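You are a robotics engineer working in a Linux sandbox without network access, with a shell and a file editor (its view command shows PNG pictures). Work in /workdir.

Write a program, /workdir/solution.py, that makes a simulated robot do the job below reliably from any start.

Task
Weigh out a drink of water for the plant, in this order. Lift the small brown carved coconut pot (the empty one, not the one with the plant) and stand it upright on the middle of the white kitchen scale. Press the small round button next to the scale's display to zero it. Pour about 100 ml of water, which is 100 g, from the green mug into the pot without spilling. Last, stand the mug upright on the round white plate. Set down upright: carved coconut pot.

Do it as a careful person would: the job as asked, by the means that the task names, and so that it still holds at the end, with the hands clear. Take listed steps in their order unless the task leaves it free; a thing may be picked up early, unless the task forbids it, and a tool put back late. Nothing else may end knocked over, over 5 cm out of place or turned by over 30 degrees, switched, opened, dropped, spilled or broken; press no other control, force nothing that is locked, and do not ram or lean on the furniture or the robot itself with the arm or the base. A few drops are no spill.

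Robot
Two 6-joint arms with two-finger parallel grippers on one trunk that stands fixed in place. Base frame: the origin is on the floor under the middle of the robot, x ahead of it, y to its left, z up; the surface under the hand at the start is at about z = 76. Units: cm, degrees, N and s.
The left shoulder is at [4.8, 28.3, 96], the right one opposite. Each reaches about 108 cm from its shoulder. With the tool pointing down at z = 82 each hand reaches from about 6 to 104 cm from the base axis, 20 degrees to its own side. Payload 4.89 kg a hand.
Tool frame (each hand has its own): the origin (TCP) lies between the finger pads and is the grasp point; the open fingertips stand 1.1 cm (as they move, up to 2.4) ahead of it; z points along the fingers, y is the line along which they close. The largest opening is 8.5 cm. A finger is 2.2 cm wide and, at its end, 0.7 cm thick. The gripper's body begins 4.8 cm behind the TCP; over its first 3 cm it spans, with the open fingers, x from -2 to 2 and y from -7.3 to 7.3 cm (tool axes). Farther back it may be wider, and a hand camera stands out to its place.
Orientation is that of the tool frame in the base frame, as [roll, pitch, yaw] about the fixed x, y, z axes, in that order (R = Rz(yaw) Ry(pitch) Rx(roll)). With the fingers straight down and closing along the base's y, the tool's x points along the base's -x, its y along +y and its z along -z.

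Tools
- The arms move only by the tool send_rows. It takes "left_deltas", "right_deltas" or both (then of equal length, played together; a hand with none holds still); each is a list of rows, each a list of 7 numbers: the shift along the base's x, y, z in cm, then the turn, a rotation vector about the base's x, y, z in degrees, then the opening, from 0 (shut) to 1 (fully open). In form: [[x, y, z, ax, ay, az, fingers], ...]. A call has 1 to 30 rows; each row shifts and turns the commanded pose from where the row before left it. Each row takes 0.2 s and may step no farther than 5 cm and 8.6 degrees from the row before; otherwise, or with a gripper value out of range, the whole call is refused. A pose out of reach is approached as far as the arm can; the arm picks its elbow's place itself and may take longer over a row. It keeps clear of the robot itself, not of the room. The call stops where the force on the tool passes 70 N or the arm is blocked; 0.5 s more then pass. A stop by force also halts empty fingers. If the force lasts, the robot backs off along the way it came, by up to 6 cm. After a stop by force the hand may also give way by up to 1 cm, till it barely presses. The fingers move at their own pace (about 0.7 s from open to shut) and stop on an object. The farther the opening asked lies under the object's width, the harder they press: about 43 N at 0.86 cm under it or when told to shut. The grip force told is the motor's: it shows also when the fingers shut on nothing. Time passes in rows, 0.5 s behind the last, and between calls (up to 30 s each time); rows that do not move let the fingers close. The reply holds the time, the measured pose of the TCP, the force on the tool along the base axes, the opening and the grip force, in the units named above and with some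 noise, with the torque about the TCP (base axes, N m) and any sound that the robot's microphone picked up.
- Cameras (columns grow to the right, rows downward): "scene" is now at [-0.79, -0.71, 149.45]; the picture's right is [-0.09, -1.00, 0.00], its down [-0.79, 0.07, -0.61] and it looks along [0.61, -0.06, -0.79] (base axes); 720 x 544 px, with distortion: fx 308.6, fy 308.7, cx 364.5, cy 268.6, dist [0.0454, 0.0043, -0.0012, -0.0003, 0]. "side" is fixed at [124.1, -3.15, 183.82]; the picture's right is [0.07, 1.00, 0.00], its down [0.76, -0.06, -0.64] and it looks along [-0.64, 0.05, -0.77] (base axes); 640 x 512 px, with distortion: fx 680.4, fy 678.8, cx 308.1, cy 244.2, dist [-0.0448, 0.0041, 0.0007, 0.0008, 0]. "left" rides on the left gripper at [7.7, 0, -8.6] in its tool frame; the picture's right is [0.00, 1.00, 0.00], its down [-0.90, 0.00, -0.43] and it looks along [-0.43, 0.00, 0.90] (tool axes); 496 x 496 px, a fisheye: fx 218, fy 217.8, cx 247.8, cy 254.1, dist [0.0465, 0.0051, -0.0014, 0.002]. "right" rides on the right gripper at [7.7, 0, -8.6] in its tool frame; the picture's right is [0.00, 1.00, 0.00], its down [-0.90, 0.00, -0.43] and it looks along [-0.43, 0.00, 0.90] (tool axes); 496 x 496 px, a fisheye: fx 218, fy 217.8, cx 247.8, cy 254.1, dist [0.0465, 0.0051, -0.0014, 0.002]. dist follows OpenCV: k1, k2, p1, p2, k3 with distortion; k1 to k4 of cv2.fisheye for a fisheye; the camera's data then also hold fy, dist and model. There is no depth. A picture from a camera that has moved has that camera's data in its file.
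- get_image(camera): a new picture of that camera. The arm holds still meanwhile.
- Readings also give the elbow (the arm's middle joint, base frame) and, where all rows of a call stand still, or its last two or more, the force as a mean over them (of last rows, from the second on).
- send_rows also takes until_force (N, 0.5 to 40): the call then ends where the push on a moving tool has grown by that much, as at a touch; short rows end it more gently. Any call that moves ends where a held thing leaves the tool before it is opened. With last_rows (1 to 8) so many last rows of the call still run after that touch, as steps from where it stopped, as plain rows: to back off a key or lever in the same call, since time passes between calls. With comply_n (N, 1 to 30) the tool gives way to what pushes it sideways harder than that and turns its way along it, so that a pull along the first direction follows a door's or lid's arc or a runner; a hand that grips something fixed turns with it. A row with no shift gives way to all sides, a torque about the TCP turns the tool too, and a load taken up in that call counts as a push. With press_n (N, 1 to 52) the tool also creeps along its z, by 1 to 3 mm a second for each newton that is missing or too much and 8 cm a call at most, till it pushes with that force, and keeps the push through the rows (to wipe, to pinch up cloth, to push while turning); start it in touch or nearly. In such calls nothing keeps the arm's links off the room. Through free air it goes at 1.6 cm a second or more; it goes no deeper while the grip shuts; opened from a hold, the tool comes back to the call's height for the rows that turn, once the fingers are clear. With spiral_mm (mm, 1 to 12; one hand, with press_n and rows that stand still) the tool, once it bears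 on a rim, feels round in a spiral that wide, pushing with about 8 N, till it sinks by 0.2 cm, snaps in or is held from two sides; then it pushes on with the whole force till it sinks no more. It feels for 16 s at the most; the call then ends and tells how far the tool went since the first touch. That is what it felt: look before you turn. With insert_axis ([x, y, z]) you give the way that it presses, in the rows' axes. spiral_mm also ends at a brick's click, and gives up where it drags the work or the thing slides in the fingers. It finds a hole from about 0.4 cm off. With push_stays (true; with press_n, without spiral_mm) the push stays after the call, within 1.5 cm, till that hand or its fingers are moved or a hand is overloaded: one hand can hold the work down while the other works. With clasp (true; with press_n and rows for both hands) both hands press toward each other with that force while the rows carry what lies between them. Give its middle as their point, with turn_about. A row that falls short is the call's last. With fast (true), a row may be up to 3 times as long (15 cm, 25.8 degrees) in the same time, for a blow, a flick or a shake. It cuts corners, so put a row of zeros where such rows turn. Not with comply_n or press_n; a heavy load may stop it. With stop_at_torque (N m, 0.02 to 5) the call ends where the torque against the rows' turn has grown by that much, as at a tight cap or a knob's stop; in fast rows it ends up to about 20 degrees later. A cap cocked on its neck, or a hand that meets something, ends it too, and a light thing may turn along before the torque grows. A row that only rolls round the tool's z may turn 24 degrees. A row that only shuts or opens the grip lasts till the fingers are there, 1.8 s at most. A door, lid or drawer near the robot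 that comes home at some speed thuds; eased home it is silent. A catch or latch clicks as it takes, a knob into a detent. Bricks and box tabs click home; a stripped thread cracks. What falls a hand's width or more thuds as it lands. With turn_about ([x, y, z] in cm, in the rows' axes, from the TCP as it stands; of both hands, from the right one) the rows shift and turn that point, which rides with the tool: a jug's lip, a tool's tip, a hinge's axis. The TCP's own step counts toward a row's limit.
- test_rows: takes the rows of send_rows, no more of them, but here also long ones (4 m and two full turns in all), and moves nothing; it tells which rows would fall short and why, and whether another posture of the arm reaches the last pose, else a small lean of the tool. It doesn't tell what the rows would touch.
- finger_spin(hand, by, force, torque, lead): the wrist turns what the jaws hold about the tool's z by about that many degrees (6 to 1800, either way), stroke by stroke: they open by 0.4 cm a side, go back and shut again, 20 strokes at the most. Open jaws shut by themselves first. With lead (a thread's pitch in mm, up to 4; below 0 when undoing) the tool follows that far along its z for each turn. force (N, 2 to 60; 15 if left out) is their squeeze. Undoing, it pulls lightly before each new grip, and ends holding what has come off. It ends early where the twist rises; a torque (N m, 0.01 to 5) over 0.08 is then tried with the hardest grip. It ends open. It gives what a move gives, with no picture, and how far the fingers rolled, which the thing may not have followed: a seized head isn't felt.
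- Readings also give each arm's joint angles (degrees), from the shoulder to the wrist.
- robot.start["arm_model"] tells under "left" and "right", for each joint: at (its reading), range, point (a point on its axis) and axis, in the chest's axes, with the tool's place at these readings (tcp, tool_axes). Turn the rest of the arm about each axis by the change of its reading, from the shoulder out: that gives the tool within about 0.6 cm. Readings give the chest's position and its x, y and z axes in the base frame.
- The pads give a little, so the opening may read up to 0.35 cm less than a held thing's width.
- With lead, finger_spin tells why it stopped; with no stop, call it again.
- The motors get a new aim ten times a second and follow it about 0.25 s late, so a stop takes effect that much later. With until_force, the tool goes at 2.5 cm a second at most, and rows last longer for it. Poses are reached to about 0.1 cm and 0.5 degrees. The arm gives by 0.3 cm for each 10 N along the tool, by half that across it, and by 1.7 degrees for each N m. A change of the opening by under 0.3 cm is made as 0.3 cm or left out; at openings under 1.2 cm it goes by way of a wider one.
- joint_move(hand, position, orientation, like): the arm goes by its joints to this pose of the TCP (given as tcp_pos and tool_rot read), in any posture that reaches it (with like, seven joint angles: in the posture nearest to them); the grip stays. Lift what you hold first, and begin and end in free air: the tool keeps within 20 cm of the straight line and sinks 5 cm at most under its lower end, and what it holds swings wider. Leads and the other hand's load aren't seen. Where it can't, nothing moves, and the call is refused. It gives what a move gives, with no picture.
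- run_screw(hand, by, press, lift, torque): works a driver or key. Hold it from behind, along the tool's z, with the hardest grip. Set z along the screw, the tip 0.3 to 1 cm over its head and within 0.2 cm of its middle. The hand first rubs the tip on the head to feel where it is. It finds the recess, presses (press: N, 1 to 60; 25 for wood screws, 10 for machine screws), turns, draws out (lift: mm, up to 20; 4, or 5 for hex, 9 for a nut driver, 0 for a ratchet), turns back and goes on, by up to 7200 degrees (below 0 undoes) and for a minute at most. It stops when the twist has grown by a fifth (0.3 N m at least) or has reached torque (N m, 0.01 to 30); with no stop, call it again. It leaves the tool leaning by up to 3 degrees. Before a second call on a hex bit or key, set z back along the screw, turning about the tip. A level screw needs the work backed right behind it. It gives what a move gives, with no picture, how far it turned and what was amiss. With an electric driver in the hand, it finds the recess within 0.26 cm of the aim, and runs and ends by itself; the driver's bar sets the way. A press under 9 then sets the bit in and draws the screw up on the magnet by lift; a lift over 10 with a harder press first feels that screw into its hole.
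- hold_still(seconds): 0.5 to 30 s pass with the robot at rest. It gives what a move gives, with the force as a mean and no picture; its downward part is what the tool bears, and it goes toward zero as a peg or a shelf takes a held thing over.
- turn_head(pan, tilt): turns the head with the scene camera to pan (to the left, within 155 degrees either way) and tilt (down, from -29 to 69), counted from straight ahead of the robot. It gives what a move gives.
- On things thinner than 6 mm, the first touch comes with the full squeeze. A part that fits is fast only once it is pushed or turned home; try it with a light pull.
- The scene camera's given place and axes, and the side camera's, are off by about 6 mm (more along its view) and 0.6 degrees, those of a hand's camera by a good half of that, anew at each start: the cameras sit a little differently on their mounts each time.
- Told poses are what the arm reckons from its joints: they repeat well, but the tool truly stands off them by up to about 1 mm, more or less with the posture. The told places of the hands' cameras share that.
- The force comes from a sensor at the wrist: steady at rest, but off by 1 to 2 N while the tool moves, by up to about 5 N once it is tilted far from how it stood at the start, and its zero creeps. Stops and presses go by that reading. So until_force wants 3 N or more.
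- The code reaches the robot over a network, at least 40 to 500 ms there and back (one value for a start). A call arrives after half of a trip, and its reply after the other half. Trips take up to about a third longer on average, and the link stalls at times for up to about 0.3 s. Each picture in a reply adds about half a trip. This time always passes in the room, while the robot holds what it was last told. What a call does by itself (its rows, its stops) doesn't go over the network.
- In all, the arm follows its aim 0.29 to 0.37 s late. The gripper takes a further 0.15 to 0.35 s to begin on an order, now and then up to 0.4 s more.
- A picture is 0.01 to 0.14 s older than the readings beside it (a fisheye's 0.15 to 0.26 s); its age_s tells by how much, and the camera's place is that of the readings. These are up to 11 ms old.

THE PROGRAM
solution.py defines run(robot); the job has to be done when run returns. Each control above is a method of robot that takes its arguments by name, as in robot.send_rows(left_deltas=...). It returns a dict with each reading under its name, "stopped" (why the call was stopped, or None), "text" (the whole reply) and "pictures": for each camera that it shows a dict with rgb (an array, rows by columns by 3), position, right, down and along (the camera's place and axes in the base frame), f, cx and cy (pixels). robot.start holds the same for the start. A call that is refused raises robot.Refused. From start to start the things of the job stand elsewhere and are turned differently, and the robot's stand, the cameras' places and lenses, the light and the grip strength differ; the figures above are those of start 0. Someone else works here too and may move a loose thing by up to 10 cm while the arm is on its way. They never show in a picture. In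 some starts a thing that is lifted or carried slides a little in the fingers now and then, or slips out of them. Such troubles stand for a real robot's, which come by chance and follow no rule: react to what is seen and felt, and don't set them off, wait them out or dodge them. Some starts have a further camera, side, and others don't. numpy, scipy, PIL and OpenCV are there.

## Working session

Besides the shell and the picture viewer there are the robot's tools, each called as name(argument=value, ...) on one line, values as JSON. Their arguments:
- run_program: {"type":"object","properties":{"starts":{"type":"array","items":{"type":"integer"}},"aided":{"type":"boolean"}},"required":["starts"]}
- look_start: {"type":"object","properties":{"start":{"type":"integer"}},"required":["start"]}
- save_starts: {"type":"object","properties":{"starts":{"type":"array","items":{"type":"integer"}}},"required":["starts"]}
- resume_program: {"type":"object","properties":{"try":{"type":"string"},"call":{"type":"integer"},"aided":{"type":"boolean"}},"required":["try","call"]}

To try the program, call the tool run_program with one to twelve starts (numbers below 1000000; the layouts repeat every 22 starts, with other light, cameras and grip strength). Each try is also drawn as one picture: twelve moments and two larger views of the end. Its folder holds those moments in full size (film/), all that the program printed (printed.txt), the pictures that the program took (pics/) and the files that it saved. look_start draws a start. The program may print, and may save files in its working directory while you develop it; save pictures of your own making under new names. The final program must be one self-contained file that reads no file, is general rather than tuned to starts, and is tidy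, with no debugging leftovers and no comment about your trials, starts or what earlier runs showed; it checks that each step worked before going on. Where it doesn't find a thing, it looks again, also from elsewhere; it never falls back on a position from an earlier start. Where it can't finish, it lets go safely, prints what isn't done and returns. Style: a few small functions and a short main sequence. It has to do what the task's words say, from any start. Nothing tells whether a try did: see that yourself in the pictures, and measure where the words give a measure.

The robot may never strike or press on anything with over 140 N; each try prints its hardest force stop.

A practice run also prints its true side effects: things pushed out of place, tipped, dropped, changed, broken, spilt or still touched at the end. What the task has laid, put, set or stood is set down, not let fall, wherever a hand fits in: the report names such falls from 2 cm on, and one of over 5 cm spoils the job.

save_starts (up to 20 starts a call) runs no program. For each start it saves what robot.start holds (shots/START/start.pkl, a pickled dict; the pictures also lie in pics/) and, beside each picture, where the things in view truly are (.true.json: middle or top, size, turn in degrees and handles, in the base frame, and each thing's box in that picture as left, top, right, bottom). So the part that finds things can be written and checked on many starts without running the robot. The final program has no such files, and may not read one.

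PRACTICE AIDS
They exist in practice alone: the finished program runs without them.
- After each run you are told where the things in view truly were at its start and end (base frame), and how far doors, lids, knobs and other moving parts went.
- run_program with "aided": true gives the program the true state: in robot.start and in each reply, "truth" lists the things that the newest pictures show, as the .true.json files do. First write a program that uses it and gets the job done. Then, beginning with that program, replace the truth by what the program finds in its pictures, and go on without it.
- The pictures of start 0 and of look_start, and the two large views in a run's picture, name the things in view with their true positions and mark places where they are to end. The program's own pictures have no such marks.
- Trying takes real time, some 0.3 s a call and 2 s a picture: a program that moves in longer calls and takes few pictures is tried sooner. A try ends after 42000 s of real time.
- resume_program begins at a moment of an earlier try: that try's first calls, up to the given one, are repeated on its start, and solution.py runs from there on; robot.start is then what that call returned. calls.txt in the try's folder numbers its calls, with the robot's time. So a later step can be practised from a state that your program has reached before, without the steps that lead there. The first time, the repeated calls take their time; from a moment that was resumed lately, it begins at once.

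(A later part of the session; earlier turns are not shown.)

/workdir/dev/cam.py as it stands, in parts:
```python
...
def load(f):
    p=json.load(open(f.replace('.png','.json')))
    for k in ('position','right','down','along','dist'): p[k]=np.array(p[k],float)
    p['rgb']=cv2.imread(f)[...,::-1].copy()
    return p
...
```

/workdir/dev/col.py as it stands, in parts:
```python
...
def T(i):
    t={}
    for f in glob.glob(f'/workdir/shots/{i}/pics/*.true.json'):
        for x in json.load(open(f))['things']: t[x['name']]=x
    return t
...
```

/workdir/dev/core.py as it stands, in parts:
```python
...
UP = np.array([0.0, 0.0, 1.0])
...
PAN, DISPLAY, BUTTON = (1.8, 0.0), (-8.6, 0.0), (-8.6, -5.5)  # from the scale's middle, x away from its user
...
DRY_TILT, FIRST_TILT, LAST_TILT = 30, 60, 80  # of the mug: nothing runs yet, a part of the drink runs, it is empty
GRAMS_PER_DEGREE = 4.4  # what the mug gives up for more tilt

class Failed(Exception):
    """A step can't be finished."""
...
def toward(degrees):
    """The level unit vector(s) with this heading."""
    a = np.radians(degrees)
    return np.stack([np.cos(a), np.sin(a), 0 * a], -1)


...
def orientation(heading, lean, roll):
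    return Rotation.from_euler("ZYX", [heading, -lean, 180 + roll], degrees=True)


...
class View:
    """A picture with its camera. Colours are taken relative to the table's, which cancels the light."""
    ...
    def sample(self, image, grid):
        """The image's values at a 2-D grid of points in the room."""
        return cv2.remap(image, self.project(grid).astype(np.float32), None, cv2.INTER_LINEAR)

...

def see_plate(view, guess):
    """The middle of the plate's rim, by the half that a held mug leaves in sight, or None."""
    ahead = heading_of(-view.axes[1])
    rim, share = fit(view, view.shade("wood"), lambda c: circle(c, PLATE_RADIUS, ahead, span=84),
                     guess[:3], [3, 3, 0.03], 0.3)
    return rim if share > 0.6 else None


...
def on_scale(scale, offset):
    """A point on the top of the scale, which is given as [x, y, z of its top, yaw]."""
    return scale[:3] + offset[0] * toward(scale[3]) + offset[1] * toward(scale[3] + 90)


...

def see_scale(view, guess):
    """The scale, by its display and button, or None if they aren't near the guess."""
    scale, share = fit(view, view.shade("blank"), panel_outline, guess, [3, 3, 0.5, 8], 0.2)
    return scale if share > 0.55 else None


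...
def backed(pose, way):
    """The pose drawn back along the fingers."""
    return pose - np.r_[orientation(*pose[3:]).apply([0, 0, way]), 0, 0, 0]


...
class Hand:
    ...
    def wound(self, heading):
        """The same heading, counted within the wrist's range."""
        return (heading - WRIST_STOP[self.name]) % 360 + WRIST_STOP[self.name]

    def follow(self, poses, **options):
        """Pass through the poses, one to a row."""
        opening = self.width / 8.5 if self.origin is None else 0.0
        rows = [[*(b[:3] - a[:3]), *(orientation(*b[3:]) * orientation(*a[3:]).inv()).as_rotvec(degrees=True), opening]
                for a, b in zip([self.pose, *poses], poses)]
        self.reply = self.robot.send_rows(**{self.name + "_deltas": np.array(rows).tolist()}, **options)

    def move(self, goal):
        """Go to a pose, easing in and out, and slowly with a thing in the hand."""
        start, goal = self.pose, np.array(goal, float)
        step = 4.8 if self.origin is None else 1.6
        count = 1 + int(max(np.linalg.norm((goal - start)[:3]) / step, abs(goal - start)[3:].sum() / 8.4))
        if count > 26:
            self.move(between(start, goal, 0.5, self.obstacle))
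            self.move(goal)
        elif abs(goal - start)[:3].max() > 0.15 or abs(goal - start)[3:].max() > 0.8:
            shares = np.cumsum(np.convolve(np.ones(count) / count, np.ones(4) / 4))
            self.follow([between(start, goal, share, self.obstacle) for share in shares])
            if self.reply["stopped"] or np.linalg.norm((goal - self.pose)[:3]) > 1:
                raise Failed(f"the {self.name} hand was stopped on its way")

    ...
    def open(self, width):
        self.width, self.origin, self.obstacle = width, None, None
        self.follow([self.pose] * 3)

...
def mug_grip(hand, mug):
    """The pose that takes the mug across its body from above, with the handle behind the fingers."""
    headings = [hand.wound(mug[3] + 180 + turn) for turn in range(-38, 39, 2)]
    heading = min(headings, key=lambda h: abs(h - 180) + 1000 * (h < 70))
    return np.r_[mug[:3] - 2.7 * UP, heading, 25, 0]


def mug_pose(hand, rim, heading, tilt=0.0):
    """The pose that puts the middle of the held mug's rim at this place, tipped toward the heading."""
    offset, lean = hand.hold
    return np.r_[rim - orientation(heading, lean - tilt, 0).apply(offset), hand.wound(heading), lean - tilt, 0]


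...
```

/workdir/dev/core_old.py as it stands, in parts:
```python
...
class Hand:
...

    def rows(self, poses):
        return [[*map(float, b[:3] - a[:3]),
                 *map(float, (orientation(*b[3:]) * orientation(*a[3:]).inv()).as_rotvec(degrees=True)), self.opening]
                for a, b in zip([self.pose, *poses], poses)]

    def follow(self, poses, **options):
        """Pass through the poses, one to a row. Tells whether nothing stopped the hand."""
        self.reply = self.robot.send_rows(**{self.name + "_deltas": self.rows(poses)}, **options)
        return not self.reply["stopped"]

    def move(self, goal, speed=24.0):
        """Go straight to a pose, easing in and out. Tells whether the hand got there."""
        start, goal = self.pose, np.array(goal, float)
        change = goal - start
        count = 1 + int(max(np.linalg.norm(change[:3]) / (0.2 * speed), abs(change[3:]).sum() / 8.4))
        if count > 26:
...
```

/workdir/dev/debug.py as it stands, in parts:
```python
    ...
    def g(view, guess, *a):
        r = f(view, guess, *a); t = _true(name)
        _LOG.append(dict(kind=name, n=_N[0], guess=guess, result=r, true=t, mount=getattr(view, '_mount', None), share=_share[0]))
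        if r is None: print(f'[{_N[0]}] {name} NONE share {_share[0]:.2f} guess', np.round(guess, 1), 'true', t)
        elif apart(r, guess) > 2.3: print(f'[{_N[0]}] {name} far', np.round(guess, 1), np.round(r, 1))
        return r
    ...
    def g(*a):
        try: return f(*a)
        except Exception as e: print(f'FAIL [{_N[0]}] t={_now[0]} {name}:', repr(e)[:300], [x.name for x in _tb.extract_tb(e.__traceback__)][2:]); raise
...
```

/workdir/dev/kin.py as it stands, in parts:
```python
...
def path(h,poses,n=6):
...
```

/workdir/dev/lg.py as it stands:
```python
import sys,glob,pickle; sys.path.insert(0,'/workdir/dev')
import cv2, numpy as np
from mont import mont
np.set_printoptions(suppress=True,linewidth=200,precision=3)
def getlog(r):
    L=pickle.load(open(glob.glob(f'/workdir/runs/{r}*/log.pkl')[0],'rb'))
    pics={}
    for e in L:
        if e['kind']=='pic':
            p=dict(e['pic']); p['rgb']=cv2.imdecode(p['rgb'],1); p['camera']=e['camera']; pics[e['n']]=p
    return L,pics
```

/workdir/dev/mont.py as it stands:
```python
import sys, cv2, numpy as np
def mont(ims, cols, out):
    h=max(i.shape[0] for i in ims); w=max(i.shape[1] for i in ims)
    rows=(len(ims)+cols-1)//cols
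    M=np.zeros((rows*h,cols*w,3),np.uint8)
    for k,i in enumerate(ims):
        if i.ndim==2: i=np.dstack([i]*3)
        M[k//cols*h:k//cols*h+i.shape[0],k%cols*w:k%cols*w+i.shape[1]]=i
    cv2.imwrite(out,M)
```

```bash
cd /workdir/dev; cat > kin4.py <<'E'
from kin import *
class H:
    name='right'; wound=Hand.wound
h=H()
for i in range(22):
    t=T(i); m=t['mug']; c=np.array(m['centre'])-1.5*toward(m['yaw']); res=[]
    for d in [np.zeros(3)]+[10*toward(a) for a in range(0,360,60)]:
        mug=np.r_[(c+d)[:2],84.5,m['yaw']]; g=mug_grip(h,mug)
        o=path('right',[np.r_[mug[:3]+[6,0,12],180,0,0],backed(g,13),g],3); w=min(o); res.append(f"{w[0]}j{w[1]}"+('!' if max(e[2] for e in o)>.15 else ''))
    same=T(i+22)['mug'] if i+22<40 else None
    print(i,c[:2].round(0),int(g[3]),' '.join(res),'plate',t['dessert plate']['centre'][:2],'scale',t['kitchen scale pan']['top'][:2],None if same is None else (np.round(np.array(same['centre'])-m['centre'],1)[:2].tolist(),same['yaw']-m['yaw']))
E
python3 kin4.py; cat core.py debug.py > ../solution.py
```

```text
0 [47.  6.] 211 52j2 24j2 0j2! 42j2 60j2 60j2 58j2 plate [36.0, -12.2] scale [66.8, -10.0] ([0.0, 0.1], 0.0)
1 [48.  6.] 220 50j2 20j2 0j2! 38j2 60j2 60j2 57j2 plate [38.8, -12.6] scale [66.8, -10.0] ([0.0, 0.0], 0.0)
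2 [32. 11.] 180 59j2 63j2 58j2 59j2 54j2 50j2 58j2 plate [41.6, -25.7] scale [61.8, -5.0] ([0.0, 0.0], 0.0)
3 [ 44. -10.] 337 33j2 43j5 49j2 40j2 24j2 18j2 29j2 plate [36.4, -32.1] scale [66.8, -10.0] ([0.0, 0.0], 0.0)
4 [29. 10.] 172 58j2 61j2 61j2 58j2 51j2 43j2 53j2 plate [35.4, -34.0] scale [61.8, -5.0] ([0.0, 0.1], 0.0)
5 [40.  3.] 168 60j2 64j2 64j2 60j2 49j2 45j2 58j2 plate [35.0, -26.7] scale [66.8, -15.0] ([0.0, 0.0], 0.0)
6 [ 39. -18.] 180 43j2 58j2 57j2 44j2 30j2 30j2 45j2 plate [47.8, -37.6] scale [66.8, -15.0] ([0.0, 0.0], 0.0)
7 [33.  3.] 336 44j2 51j2 55j4 54j4 41j2 28j2 34j2 plate [39.8, -20.8] scale [66.8, -10.0] ([0.0, 0.0], 0.0)
8 [46.  2.] 314 55j4 54j4 55j4 55j4 51j2 42j2 52j2 plate [50.4, -38.8] scale [66.8, -10.0] ([0.0, 0.0], 0.0)
9 [41.  9.] 179 62j2 52j2 45j2 62j2 58j2 56j2 62j2 plate [53.7, -24.8] scale [66.8, -5.0] ([0.0, 0.0], 0.0)
10 [46.  3.] 237 61j2 40j2 27j2 50j2 58j2 57j2 63j2 plate [54.3, -37.1] scale [66.8, -10.0] ([0.0, 0.0], 0.0)
11 [32.  8.] 235 58j2 57j2 42j2 55j2 52j2 50j2 56j2 plate [38.0, -22.2] scale [66.8, -5.0] ([0.0, 0.0], 0.0)
12 [32. -4.] 319 38j2 46j2 55j4 50j2 34j2 23j2 29j2 plate [54.0, -37.9] scale [66.8, -10.0] ([0.0, 0.0], 0.0)
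13 [44. -1.] 186 61j2 59j2 56j2 61j2 54j2 50j2 61j2 plate [39.0, -21.2] scale [66.8, -10.0] ([0.0, 0.0], 0.0)
14 [37.  3.] 92 34j2 46j2 48j5 39j2 24j2 19j2 31j2 plate [37.7, -30.7] scale [66.8, -10.0] ([0.0, 0.0], 0.0)
15 [42.  2.] 163 61j2 65j2 64j2 60j2 48j2 45j2 59j2 plate [47.4, -37.5] scale [66.8, -10.0] ([0.0, 0.0], 0.0)
16 [33. -3.] 353 31j2 38j2 47j2 41j2 26j2 15j2 22j2 plate [56.7, -37.7] scale [66.8, -15.0] ([0.0, 0.0], 0.0)
17 [34. -9.] 179 44j2 57j2 58j2 48j2 32j2 29j2 43j2 plate [35.0, -30.7] scale [66.8, -15.0] ([0.0, 0.0], 0.0)
18 [29.  1.] 180 50j2 59j2 60j2 55j2 41j2 34j2 46j2 plate [33.4, -15.9] scale [66.8, -15.0] None
19 [46.  8.] 233 50j2 23j2 0j2! 35j2 60j2 59j2 59j2 plate [41.2, -6.8] scale [66.8, -5.0] None
20 [47.  5.] 333 55j4 56j4 55j4 55j4 50j2 41j2 51j2 plate [36.2, -15.5] scale [66.8, -5.0] None
21 [39.  3.] 100 38j2 51j2 54j2 43j2 28j2 24j2 36j2 plate [58.4, -39.2] scale [66.8, -15.0] None
```

run_program(starts=[8,9,10,11], aided=true)

```text
start 8: the program ran to its end; ended at 303 s after 194 calls; force stops 0; side effects: none; picture: runs/014_start8/film.png
truly, at the start (base frame, cm): carved coconut bowl middle [63.8, 15.2, 82.3], turned 180.0 degrees; kitchen scale pan top [66.8, -10.0, 77.8], turned -90.0 degrees; kitchen scale tare button middle [56.4, -15.5, 77.9], slid to -0.0 (shut 0.0, open 0.2); mug middle [44.3, 2.5, 80.3], turned 172.0 degrees; dessert plate middle [50.4, -38.8, 77.0], turned 14.0 degrees; jade plant middle [61.0, 27.5, 85.4], turned 180.0 degrees; kitchen scale middle [65.0, -10.0, 76.9], turned -90.0 degrees; glass table mat middle [70.0, 22.3, 76.2], turned 180.0 degrees; lighter middle [73.6, 23.5, 76.9], turned -138.0 degrees
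truly, at the end (base frame, cm): carved coconut bowl middle [66.8, -9.7, 83.7], turned -178.0 degrees; kitchen scale pan top [66.8, -10.0, 77.8], turned -90.0 degrees; kitchen scale tare button middle [56.4, -15.5, 77.9], slid to -0.0 (shut 0.0, open 0.2); mug middle [51.8, -39.3, 81.1], turned -24.0 degrees; dessert plate middle [50.4, -38.8, 77.0], turned 14.0 degrees; jade plant middle [61.0, 27.5, 85.4], turned 180.0 degrees
truly, parts that move: kitchen scale tare button slides from 0 (shut) to 2 (open) mm: -0 at the start, -0 to 1.3 on the way, -0 at the end
[17] see_mouth far [63.  13.  88.6  0. ] [63.9 15.3 88. ]
weigh [0, 0]
weigh [0, 0]
tip 60.0 lean 25.4 real 103
weigh [61, 61]
tip 68.9 lean 25.5 real 83
weigh [104, 104]
The scale shows 104 g.
real 737 robot 303.3

start 9: the program ran to its end; ended at 283 s after 186 calls; force stops 0; side effects: none; picture: runs/014_start9/film.png
truly, at the start (base frame, cm): carved coconut bowl middle [63.8, 20.2, 82.3], turned -180.0 degrees; kitchen scale pan top [66.8, -5.0, 77.8], turned -90.0 degrees; kitchen scale tare button middle [56.4, -10.5, 77.9], slid to -0.0 (shut 0.0, open 0.2); mug middle [42.8, 8.7, 80.3], turned -9.0 degrees; dessert plate middle [53.7, -24.8, 77.0], turned -177.0 degrees; jade plant middle [61.0, 32.5, 85.4], turned -180.0 degrees; kitchen scale middle [65.0, -5.0, 76.9], turned -90.0 degrees
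truly, at the end (base frame, cm): carved coconut bowl middle [66.9, -4.7, 83.7], turned -175.0 degrees; kitchen scale pan top [66.8, -5.0, 77.8], turned -90.0 degrees; kitchen scale tare button middle [56.4, -10.5, 77.9], slid to -0.0 (shut 0.0, open 0.2); mug middle [54.3, -26.1, 81.1], turned -63.0 degrees; dessert plate middle [53.7, -24.8, 77.0], turned -177.0 degrees; jade plant middle [61.0, 32.5, 85.4], turned -180.0 degrees
truly, parts that move: kitchen scale tare button slides from 0 (shut) to 2 (open) mm: -0 at the start, -0 to 1.5 on the way, -0 at the end
weigh [0, 0]
weigh [0, 0]
tip 60.0 lean 23.6 real 102
weigh [67, 67]
tip 67.5 lean 23.9 real 80
weigh [100, 100]
The scale shows 100 g.
real 682 robot 282.6

start 10: the program ran to its end; ended at 307 s after 188 calls; force stops 0; side effects: none; picture: runs/014_start10/film.png
truly, at the start (base frame, cm): carved coconut bowl middle [63.8, 15.2, 82.3], turned 180.0 degrees; kitchen scale pan top [66.8, -10.0, 77.8], turned -90.0 degrees; kitchen scale tare button middle [56.4, -15.5, 77.9], slid to -0.0 (shut 0.0, open 0.2); mug middle [46.2, 4.2, 80.3], turned 95.0 degrees; dessert plate middle [54.3, -37.1, 77.0], turned -58.0 degrees; jade plant middle [61.0, 27.5, 85.4], turned 180.0 degrees; kitchen scale middle [65.0, -10.0, 76.9], turned -90.0 degrees
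truly, at the end (base frame, cm): carved coconut bowl middle [66.9, -9.7, 83.7], turned -169.0 degrees; kitchen scale pan top [66.8, -10.0, 77.8], turned -90.0 degrees; kitchen scale tare button middle [56.4, -15.5, 77.9], slid to -0.0 (shut 0.0, open 0.2); mug middle [55.7, -37.7, 81.1], turned -23.0 degrees; dessert plate middle [54.3, -37.1, 77.0], turned -58.0 degrees; jade plant middle [61.0, 27.5, 85.4], turned 180.0 degrees
truly, parts that move: kitchen scale tare button slides from 0 (shut) to 2 (open) mm: -0 at the start, -0 to 1.2 on the way, -0 at the end
weigh [0, 0]
weigh [0, 0]
tip 60.0 lean 25.4 real 103
weigh [57, 57]
tip 69.8 lean 25.4 real 91
weigh [106, 106]
The scale shows 106 g.
real 744 robot 306.9

start 11: the program ran to its end; ended at 372 s after 209 calls; force stops 0; side effects: none; picture: runs/014_start11/film.png
truly, at the start (base frame, cm): carved coconut bowl middle [63.8, 20.2, 82.3], turned 180.0 degrees; kitchen scale pan top [66.8, -5.0, 77.8], turned -90.0 degrees; kitchen scale tare button middle [56.4, -10.5, 77.9], slid to -0.0 (shut 0.0, open 0.2); mug middle [31.6, 9.7, 80.3], turned 93.0 degrees; dessert plate middle [38.0, -22.2, 77.0], turned 27.0 degrees; jade plant middle [61.0, 32.5, 85.4], turned 180.0 degrees; glass table mat middle [70.0, 27.3, 76.2], turned 180.0 degrees; lighter middle [73.6, 28.5, 76.9], turned -138.0 degrees
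truly, at the end (base frame, cm): carved coconut bowl middle [67.1, -5.4, 83.7], turned 172.0 degrees; kitchen scale pan top [66.8, -5.0, 77.8], turned -90.0 degrees; kitchen scale tare button middle [56.4, -10.5, 77.9], slid to -0.0 (shut 0.0, open 0.2); mug middle [39.3, -22.6, 81.1], turned -22.0 degrees; dessert plate middle [38.0, -22.2, 77.0], turned 27.0 degrees; jade plant middle [61.0, 32.5, 85.4], turned 180.0 degrees
truly, parts that move: kitchen scale tare button slides from 0 (shut) to 2 (open) mm: -0 at the start, -0 to 0.9 on the way, -0 at the end
[19] see_mouth NONE share 0.17 guess [63.8 20.1 88.4] true [71.3 21.2 88.2]
FAIL [19] t=109.3 stand_pot_on_scale: NotThere("the pot can't be made out from near by") ['pick_pot', 'settle_over']
weigh [0, 0]
weigh [0, 0]
tip 60.0 lean 25.3 real 112
weigh [58, 58]
tip 69.5 lean 25.4 real 92
weigh [106, 106]
The scale shows 106 g.
real 872 robot 371.8
```

View /workdir/runs/014_start10/film.png

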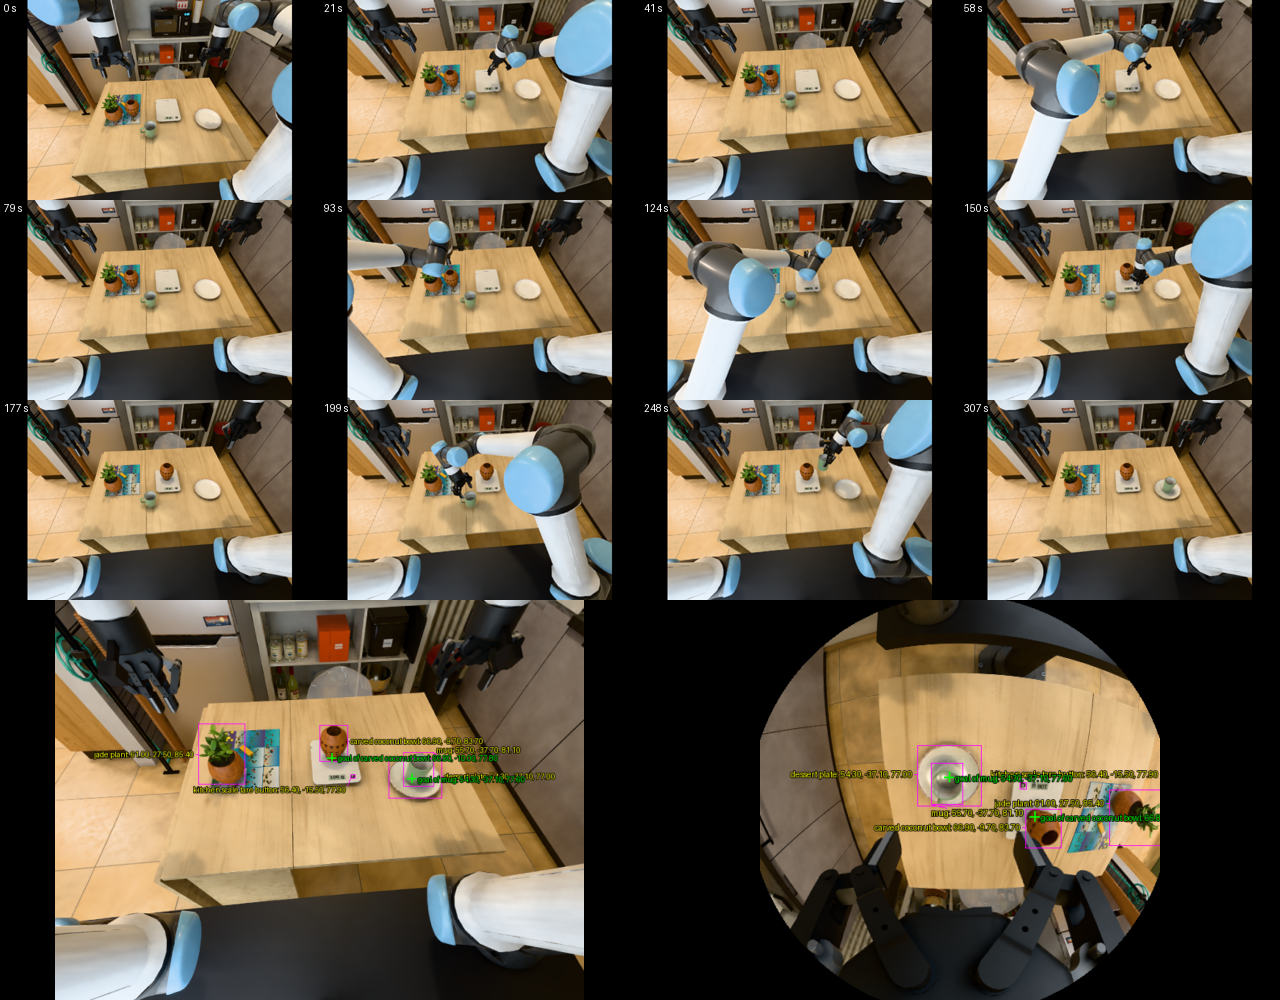

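```bash
cd /workdir/dev; cat > summ.py <<'E'
from lg import *
from core import *
# per-run summary: worst shares/errors, feel results, final display montage
ims=[]
for f in sorted(glob.glob(f'/workdir/runs/{sys.argv[1]}_start*/log.pkl'),key=lambda f:int(f.split('start')[1].split('/')[0])):
    r=f.split('/')[-2]; L=pickle.load(open(f,'rb')); o=[r[9:]]
    for k in ('see_scale','see_mouth','see_mug','see_plate','hold'):
        es=[e for e in L if e['kind']==k and (k=='hold' or e['result'] is not None)]
        if not es: continue
        er=[np.linalg.norm((e['result'][:3]-e['true'][:3])) for e in es if k!='hold' and e['true'] is not None and e['mount'].any()]
        o.append(f"{k[-5:]} {min(e['share'] for e in es):.2f}"+(f"/{max(er):.1f}" if er else ''))
    o.append('feel '+' '.join(f"{e['left']:.1f}" for e in L if e['kind']=='feel'))
    print(' '.join(o))
    P={e['n']:e['pic'] for e in L if e['kind']=='pic'}
    def pic(n): p=dict(P[n]); p['rgb']=cv2.imdecode(p['rgb'],1); return p
    rd=[e for e in L if e['kind']=='read']
    if rd:
        e=rd[-1]; p=pic(e['n']); v=View(p,e['mount']); s=e['scale']
        uu,vv=np.meshgrid(np.arange(-3.4,3.4,0.021),np.arange(-1.5,1.5,0.03))
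        d=v.sample(p['rgb'][...,::-1].copy(),on_scale(s,DISPLAY)-uu[...,None]*toward(s[3]+90)-vv[...,None]*toward(s[3]))
        a=cv2.resize(p['rgb'][70:330,130:390,::-1],(324,324)); cv2.putText(a,f"{r[9:]} read {e['result']}",(2,14),0,.5,(0,255,255),1)
        ims.append(np.vstack([a,d[:,:324]]))
if ims: mont(ims,min(6,len(ims)),'m1.png')
E
python3 summ.py 014
```

```text
8 scale 0.88/0.3 mouth 0.79/0.3 e_mug 0.92/0.2 plate 1.00/0.1 hold 0.80 feel 0.1 1.6 0.6 0.1 1.1
9 scale 0.78/0.2 mouth 0.74/0.1 e_mug 0.88/0.2 plate 1.00/0.0 hold 0.77 feel 0.1 1.2 0.6 0.1 1.2
10 scale 0.93/0.4 mouth 0.79/0.2 e_mug 0.93/0.2 plate 1.00/0.1 hold 0.78 feel 0.1 1.5 0.6 0.2 1.2
11 scale 0.82/0.3 mouth 0.74/0.3 e_mug 0.84/0.2 plate 1.00/0.0 hold 0.80 feel 0.0 1.5 0.7 0.1 1.2
```

View /workdir/dev/m1.png

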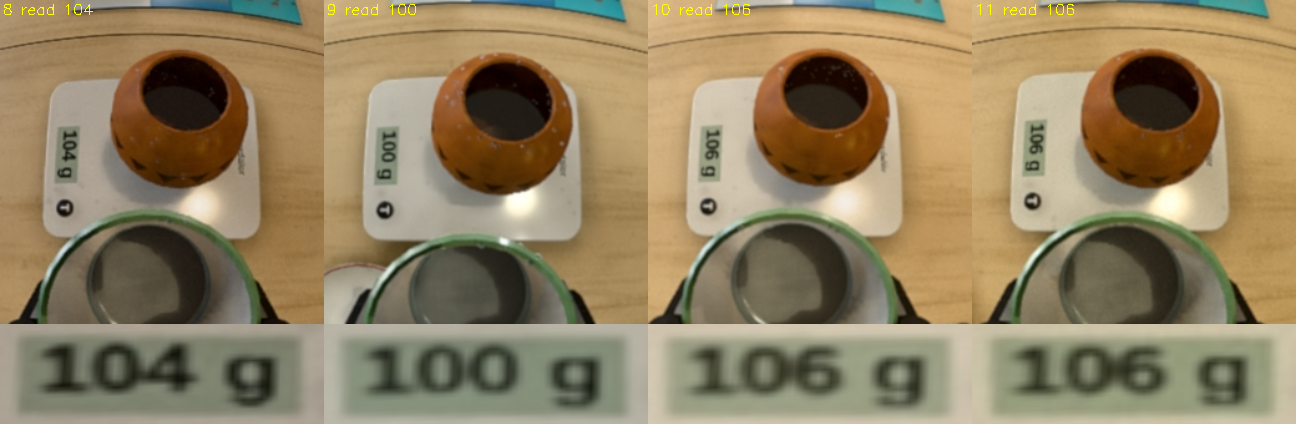

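```bash
cd /workdir/dev; cat > drops.py <<'E'
from lg import *
from core import *
ims=[]
for r in sys.argv[1:]:
    L,P=getlog(r); tips=[e for e in L if e['kind']=='tip']
    for t in tips:
        n=t['n']+1; lk=[e for e in L if e['kind']=='look' and e['n']==n][0]
        im=cv2.resize(P[n]['rgb'][90:290,165:365,::-1],(480,480),interpolation=cv2.INTER_CUBIC)
        cv2.putText(im,f"{r} tilt {t['tilt']:.0f}",(2,14),0,.5,(0,255,255),1); ims.append(im)
        tr=lk['truth'].get('carved coconut bowl'); print(r,t['tilt'],t['hold'][0].round(2),round(t['hold'][1],1),None if tr is None else t['mouth']-tr['centre']-[0,0,5.9])
mont(ims,4,'m1.png')
E
python3 drops.py 014_start9 014_start8 014_start10 014_start11
```

```text
014_start9 60 [ 0.97 -0.02 -2.4 ] 23.6 [-0.119 -0.014 -0.003]
014_start9 67.5 [ 1.02 -0.03 -2.37] 23.9 [-0.116 -0.045  0.077]
014_start8 60 [ 1.23 -0.07 -2.46] 25.4 [-0.118 -0.008  0.037]
014_start8 68.86363636363636 [ 1.24 -0.05 -2.48] 25.5 [-0.125 -0.08   0.167]
014_start10 60 [ 1.11  0.05 -2.48] 25.4 [-0.059  0.018  0.051]
014_start10 69.77272727272727 [ 1.15  0.04 -2.47] 25.4 [-0.027 -0.004  0.152]
014_start11 60 [ 1.08 -0.02 -2.4 ] 25.3 [ 0.022 -0.057  0.016]
014_start11 69.54545454545455 [ 1.07 -0.01 -2.4 ] 25.4 [-0.039 -0.076  0.141]
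```

View /workdir/dev/m1.png

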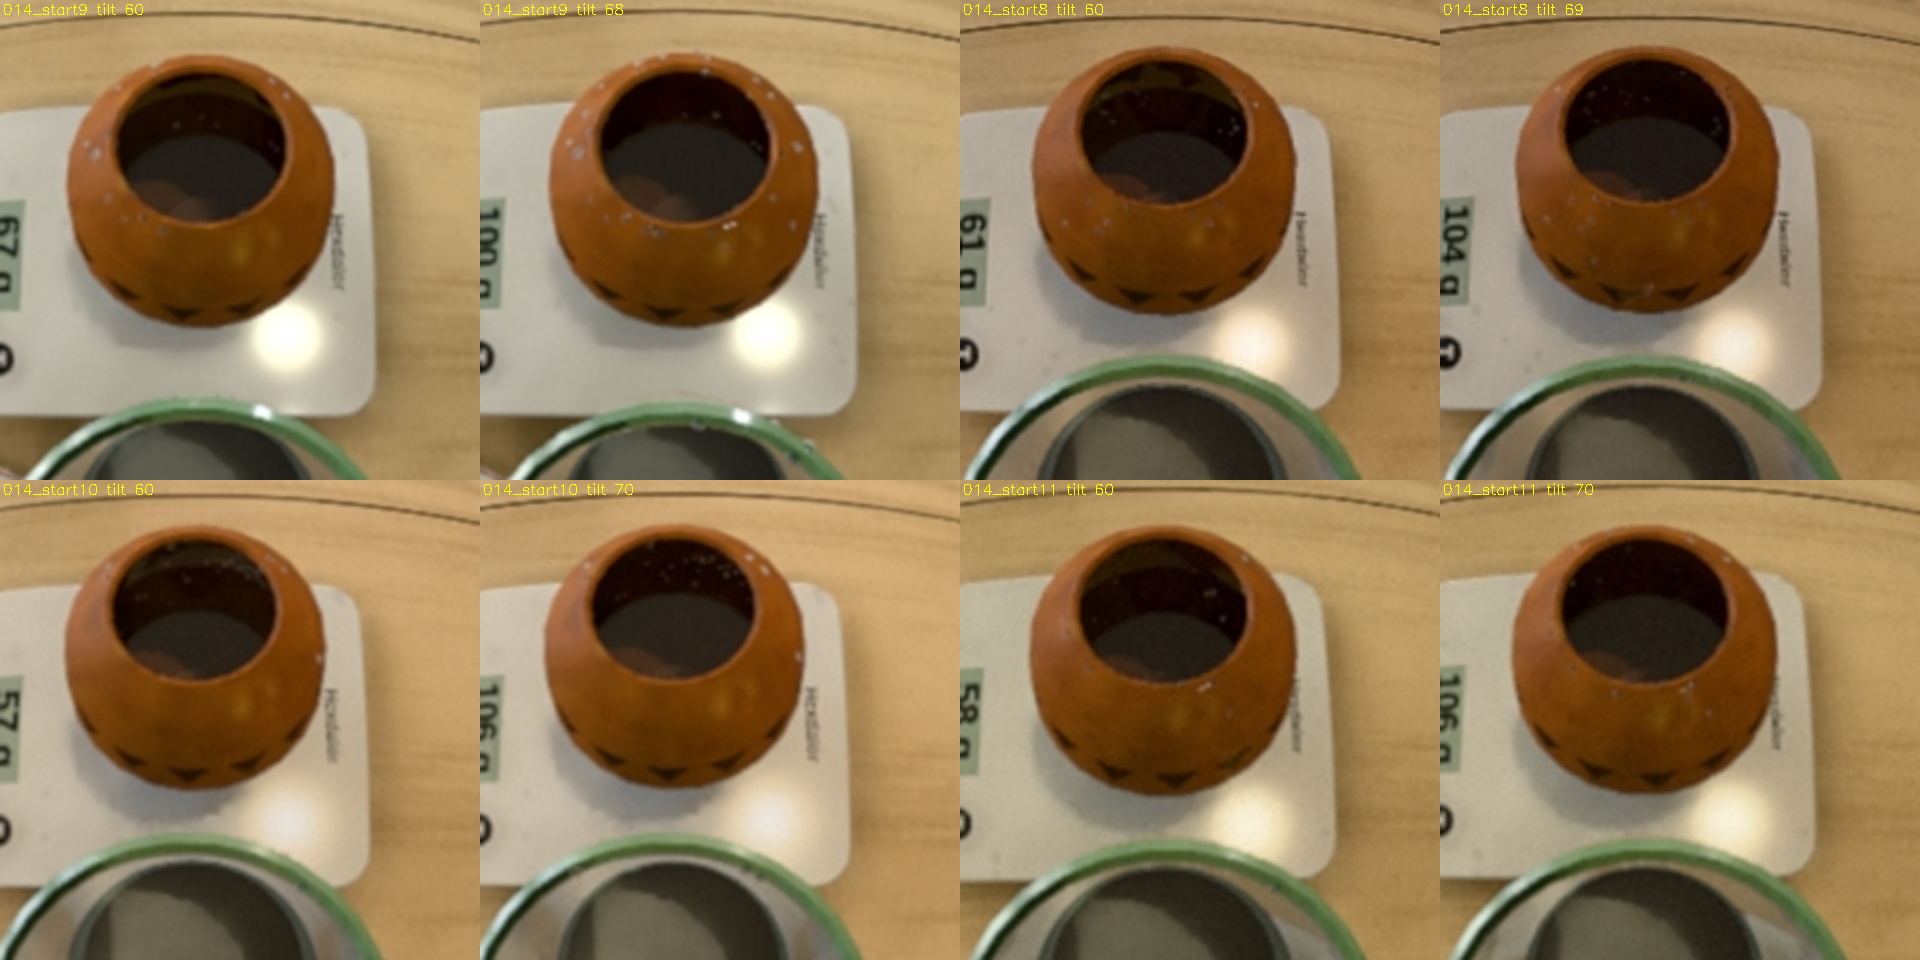

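```bash
cd /workdir/dev; python3 - <<'E'
s=open('core.py').read()
s=s.replace('GRAMS_PER_DEGREE = 4.4','GRAMS_PER_DEGREE = 4.85')
a=s.index('    def follow(self'); b=s.index('    def move(self')
s=s[:a]+'''    def rows(self, poses):
        """The rows that pass through the poses, as an argument of send_rows."""
        opening = self.width / 8.5 if self.origin is None else 0.0
        rows = [[*(b - a)[:3], *(orientation(*b[3:]) * orientation(*a[3:]).inv()).as_rotvec(degrees=True), opening]
                for a, b in zip([self.pose, *poses], poses)]
        return {self.name + "_deltas": np.array(rows).tolist()}

    def reaches(self, poses):
        steps = [p for a, b in zip([self.pose, *poses], poses) for p in np.linspace(a, b, 5)[1:]]
        return "fall short" not in self.robot.test_rows(**self.rows(steps))["text"]

    def follow(self, poses, **options):
        self.reply = self.robot.send_rows(**self.rows(poses), **options)

'''+s[b:]
a=s.index('    headings = [hand.wound(mug[3]'); b=s.index('def mug_pose')
s=s[:a]+'''    headings = [hand.wound(mug[3] + 180 + turn) for turn in range(-38, 39, 4)]
    for heading in sorted(headings, key=lambda h: (h < 70, abs(h - 180))):
        grip = np.r_[mug[:3] - 2.7 * UP, heading, 25, 0]
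        if hand.reaches([backed(grip, 13), grip]):
            return grip
    raise Failed("the mug is out of reach")


'''+s[b:]
open('core.py','w').write(s)
E
grep -rh -m2 "fall short" ../runs/*/printed.txt ../runs/*/calls.txt 2>/dev/null | cut -c1-250 | head -4; cat core.py debug.py > ../solution.py
```

```text
{'stopped': None, 'text': 'right hand would fall short: row 6, 7, 8 (row 6: joint 3 at its end (1 is at the shoulder); short by 17.2 cm and 0.0 degrees; no clear posture reaches the last pose from here)', 'right hand would fall short': 'row 6, 7, 8 (
```

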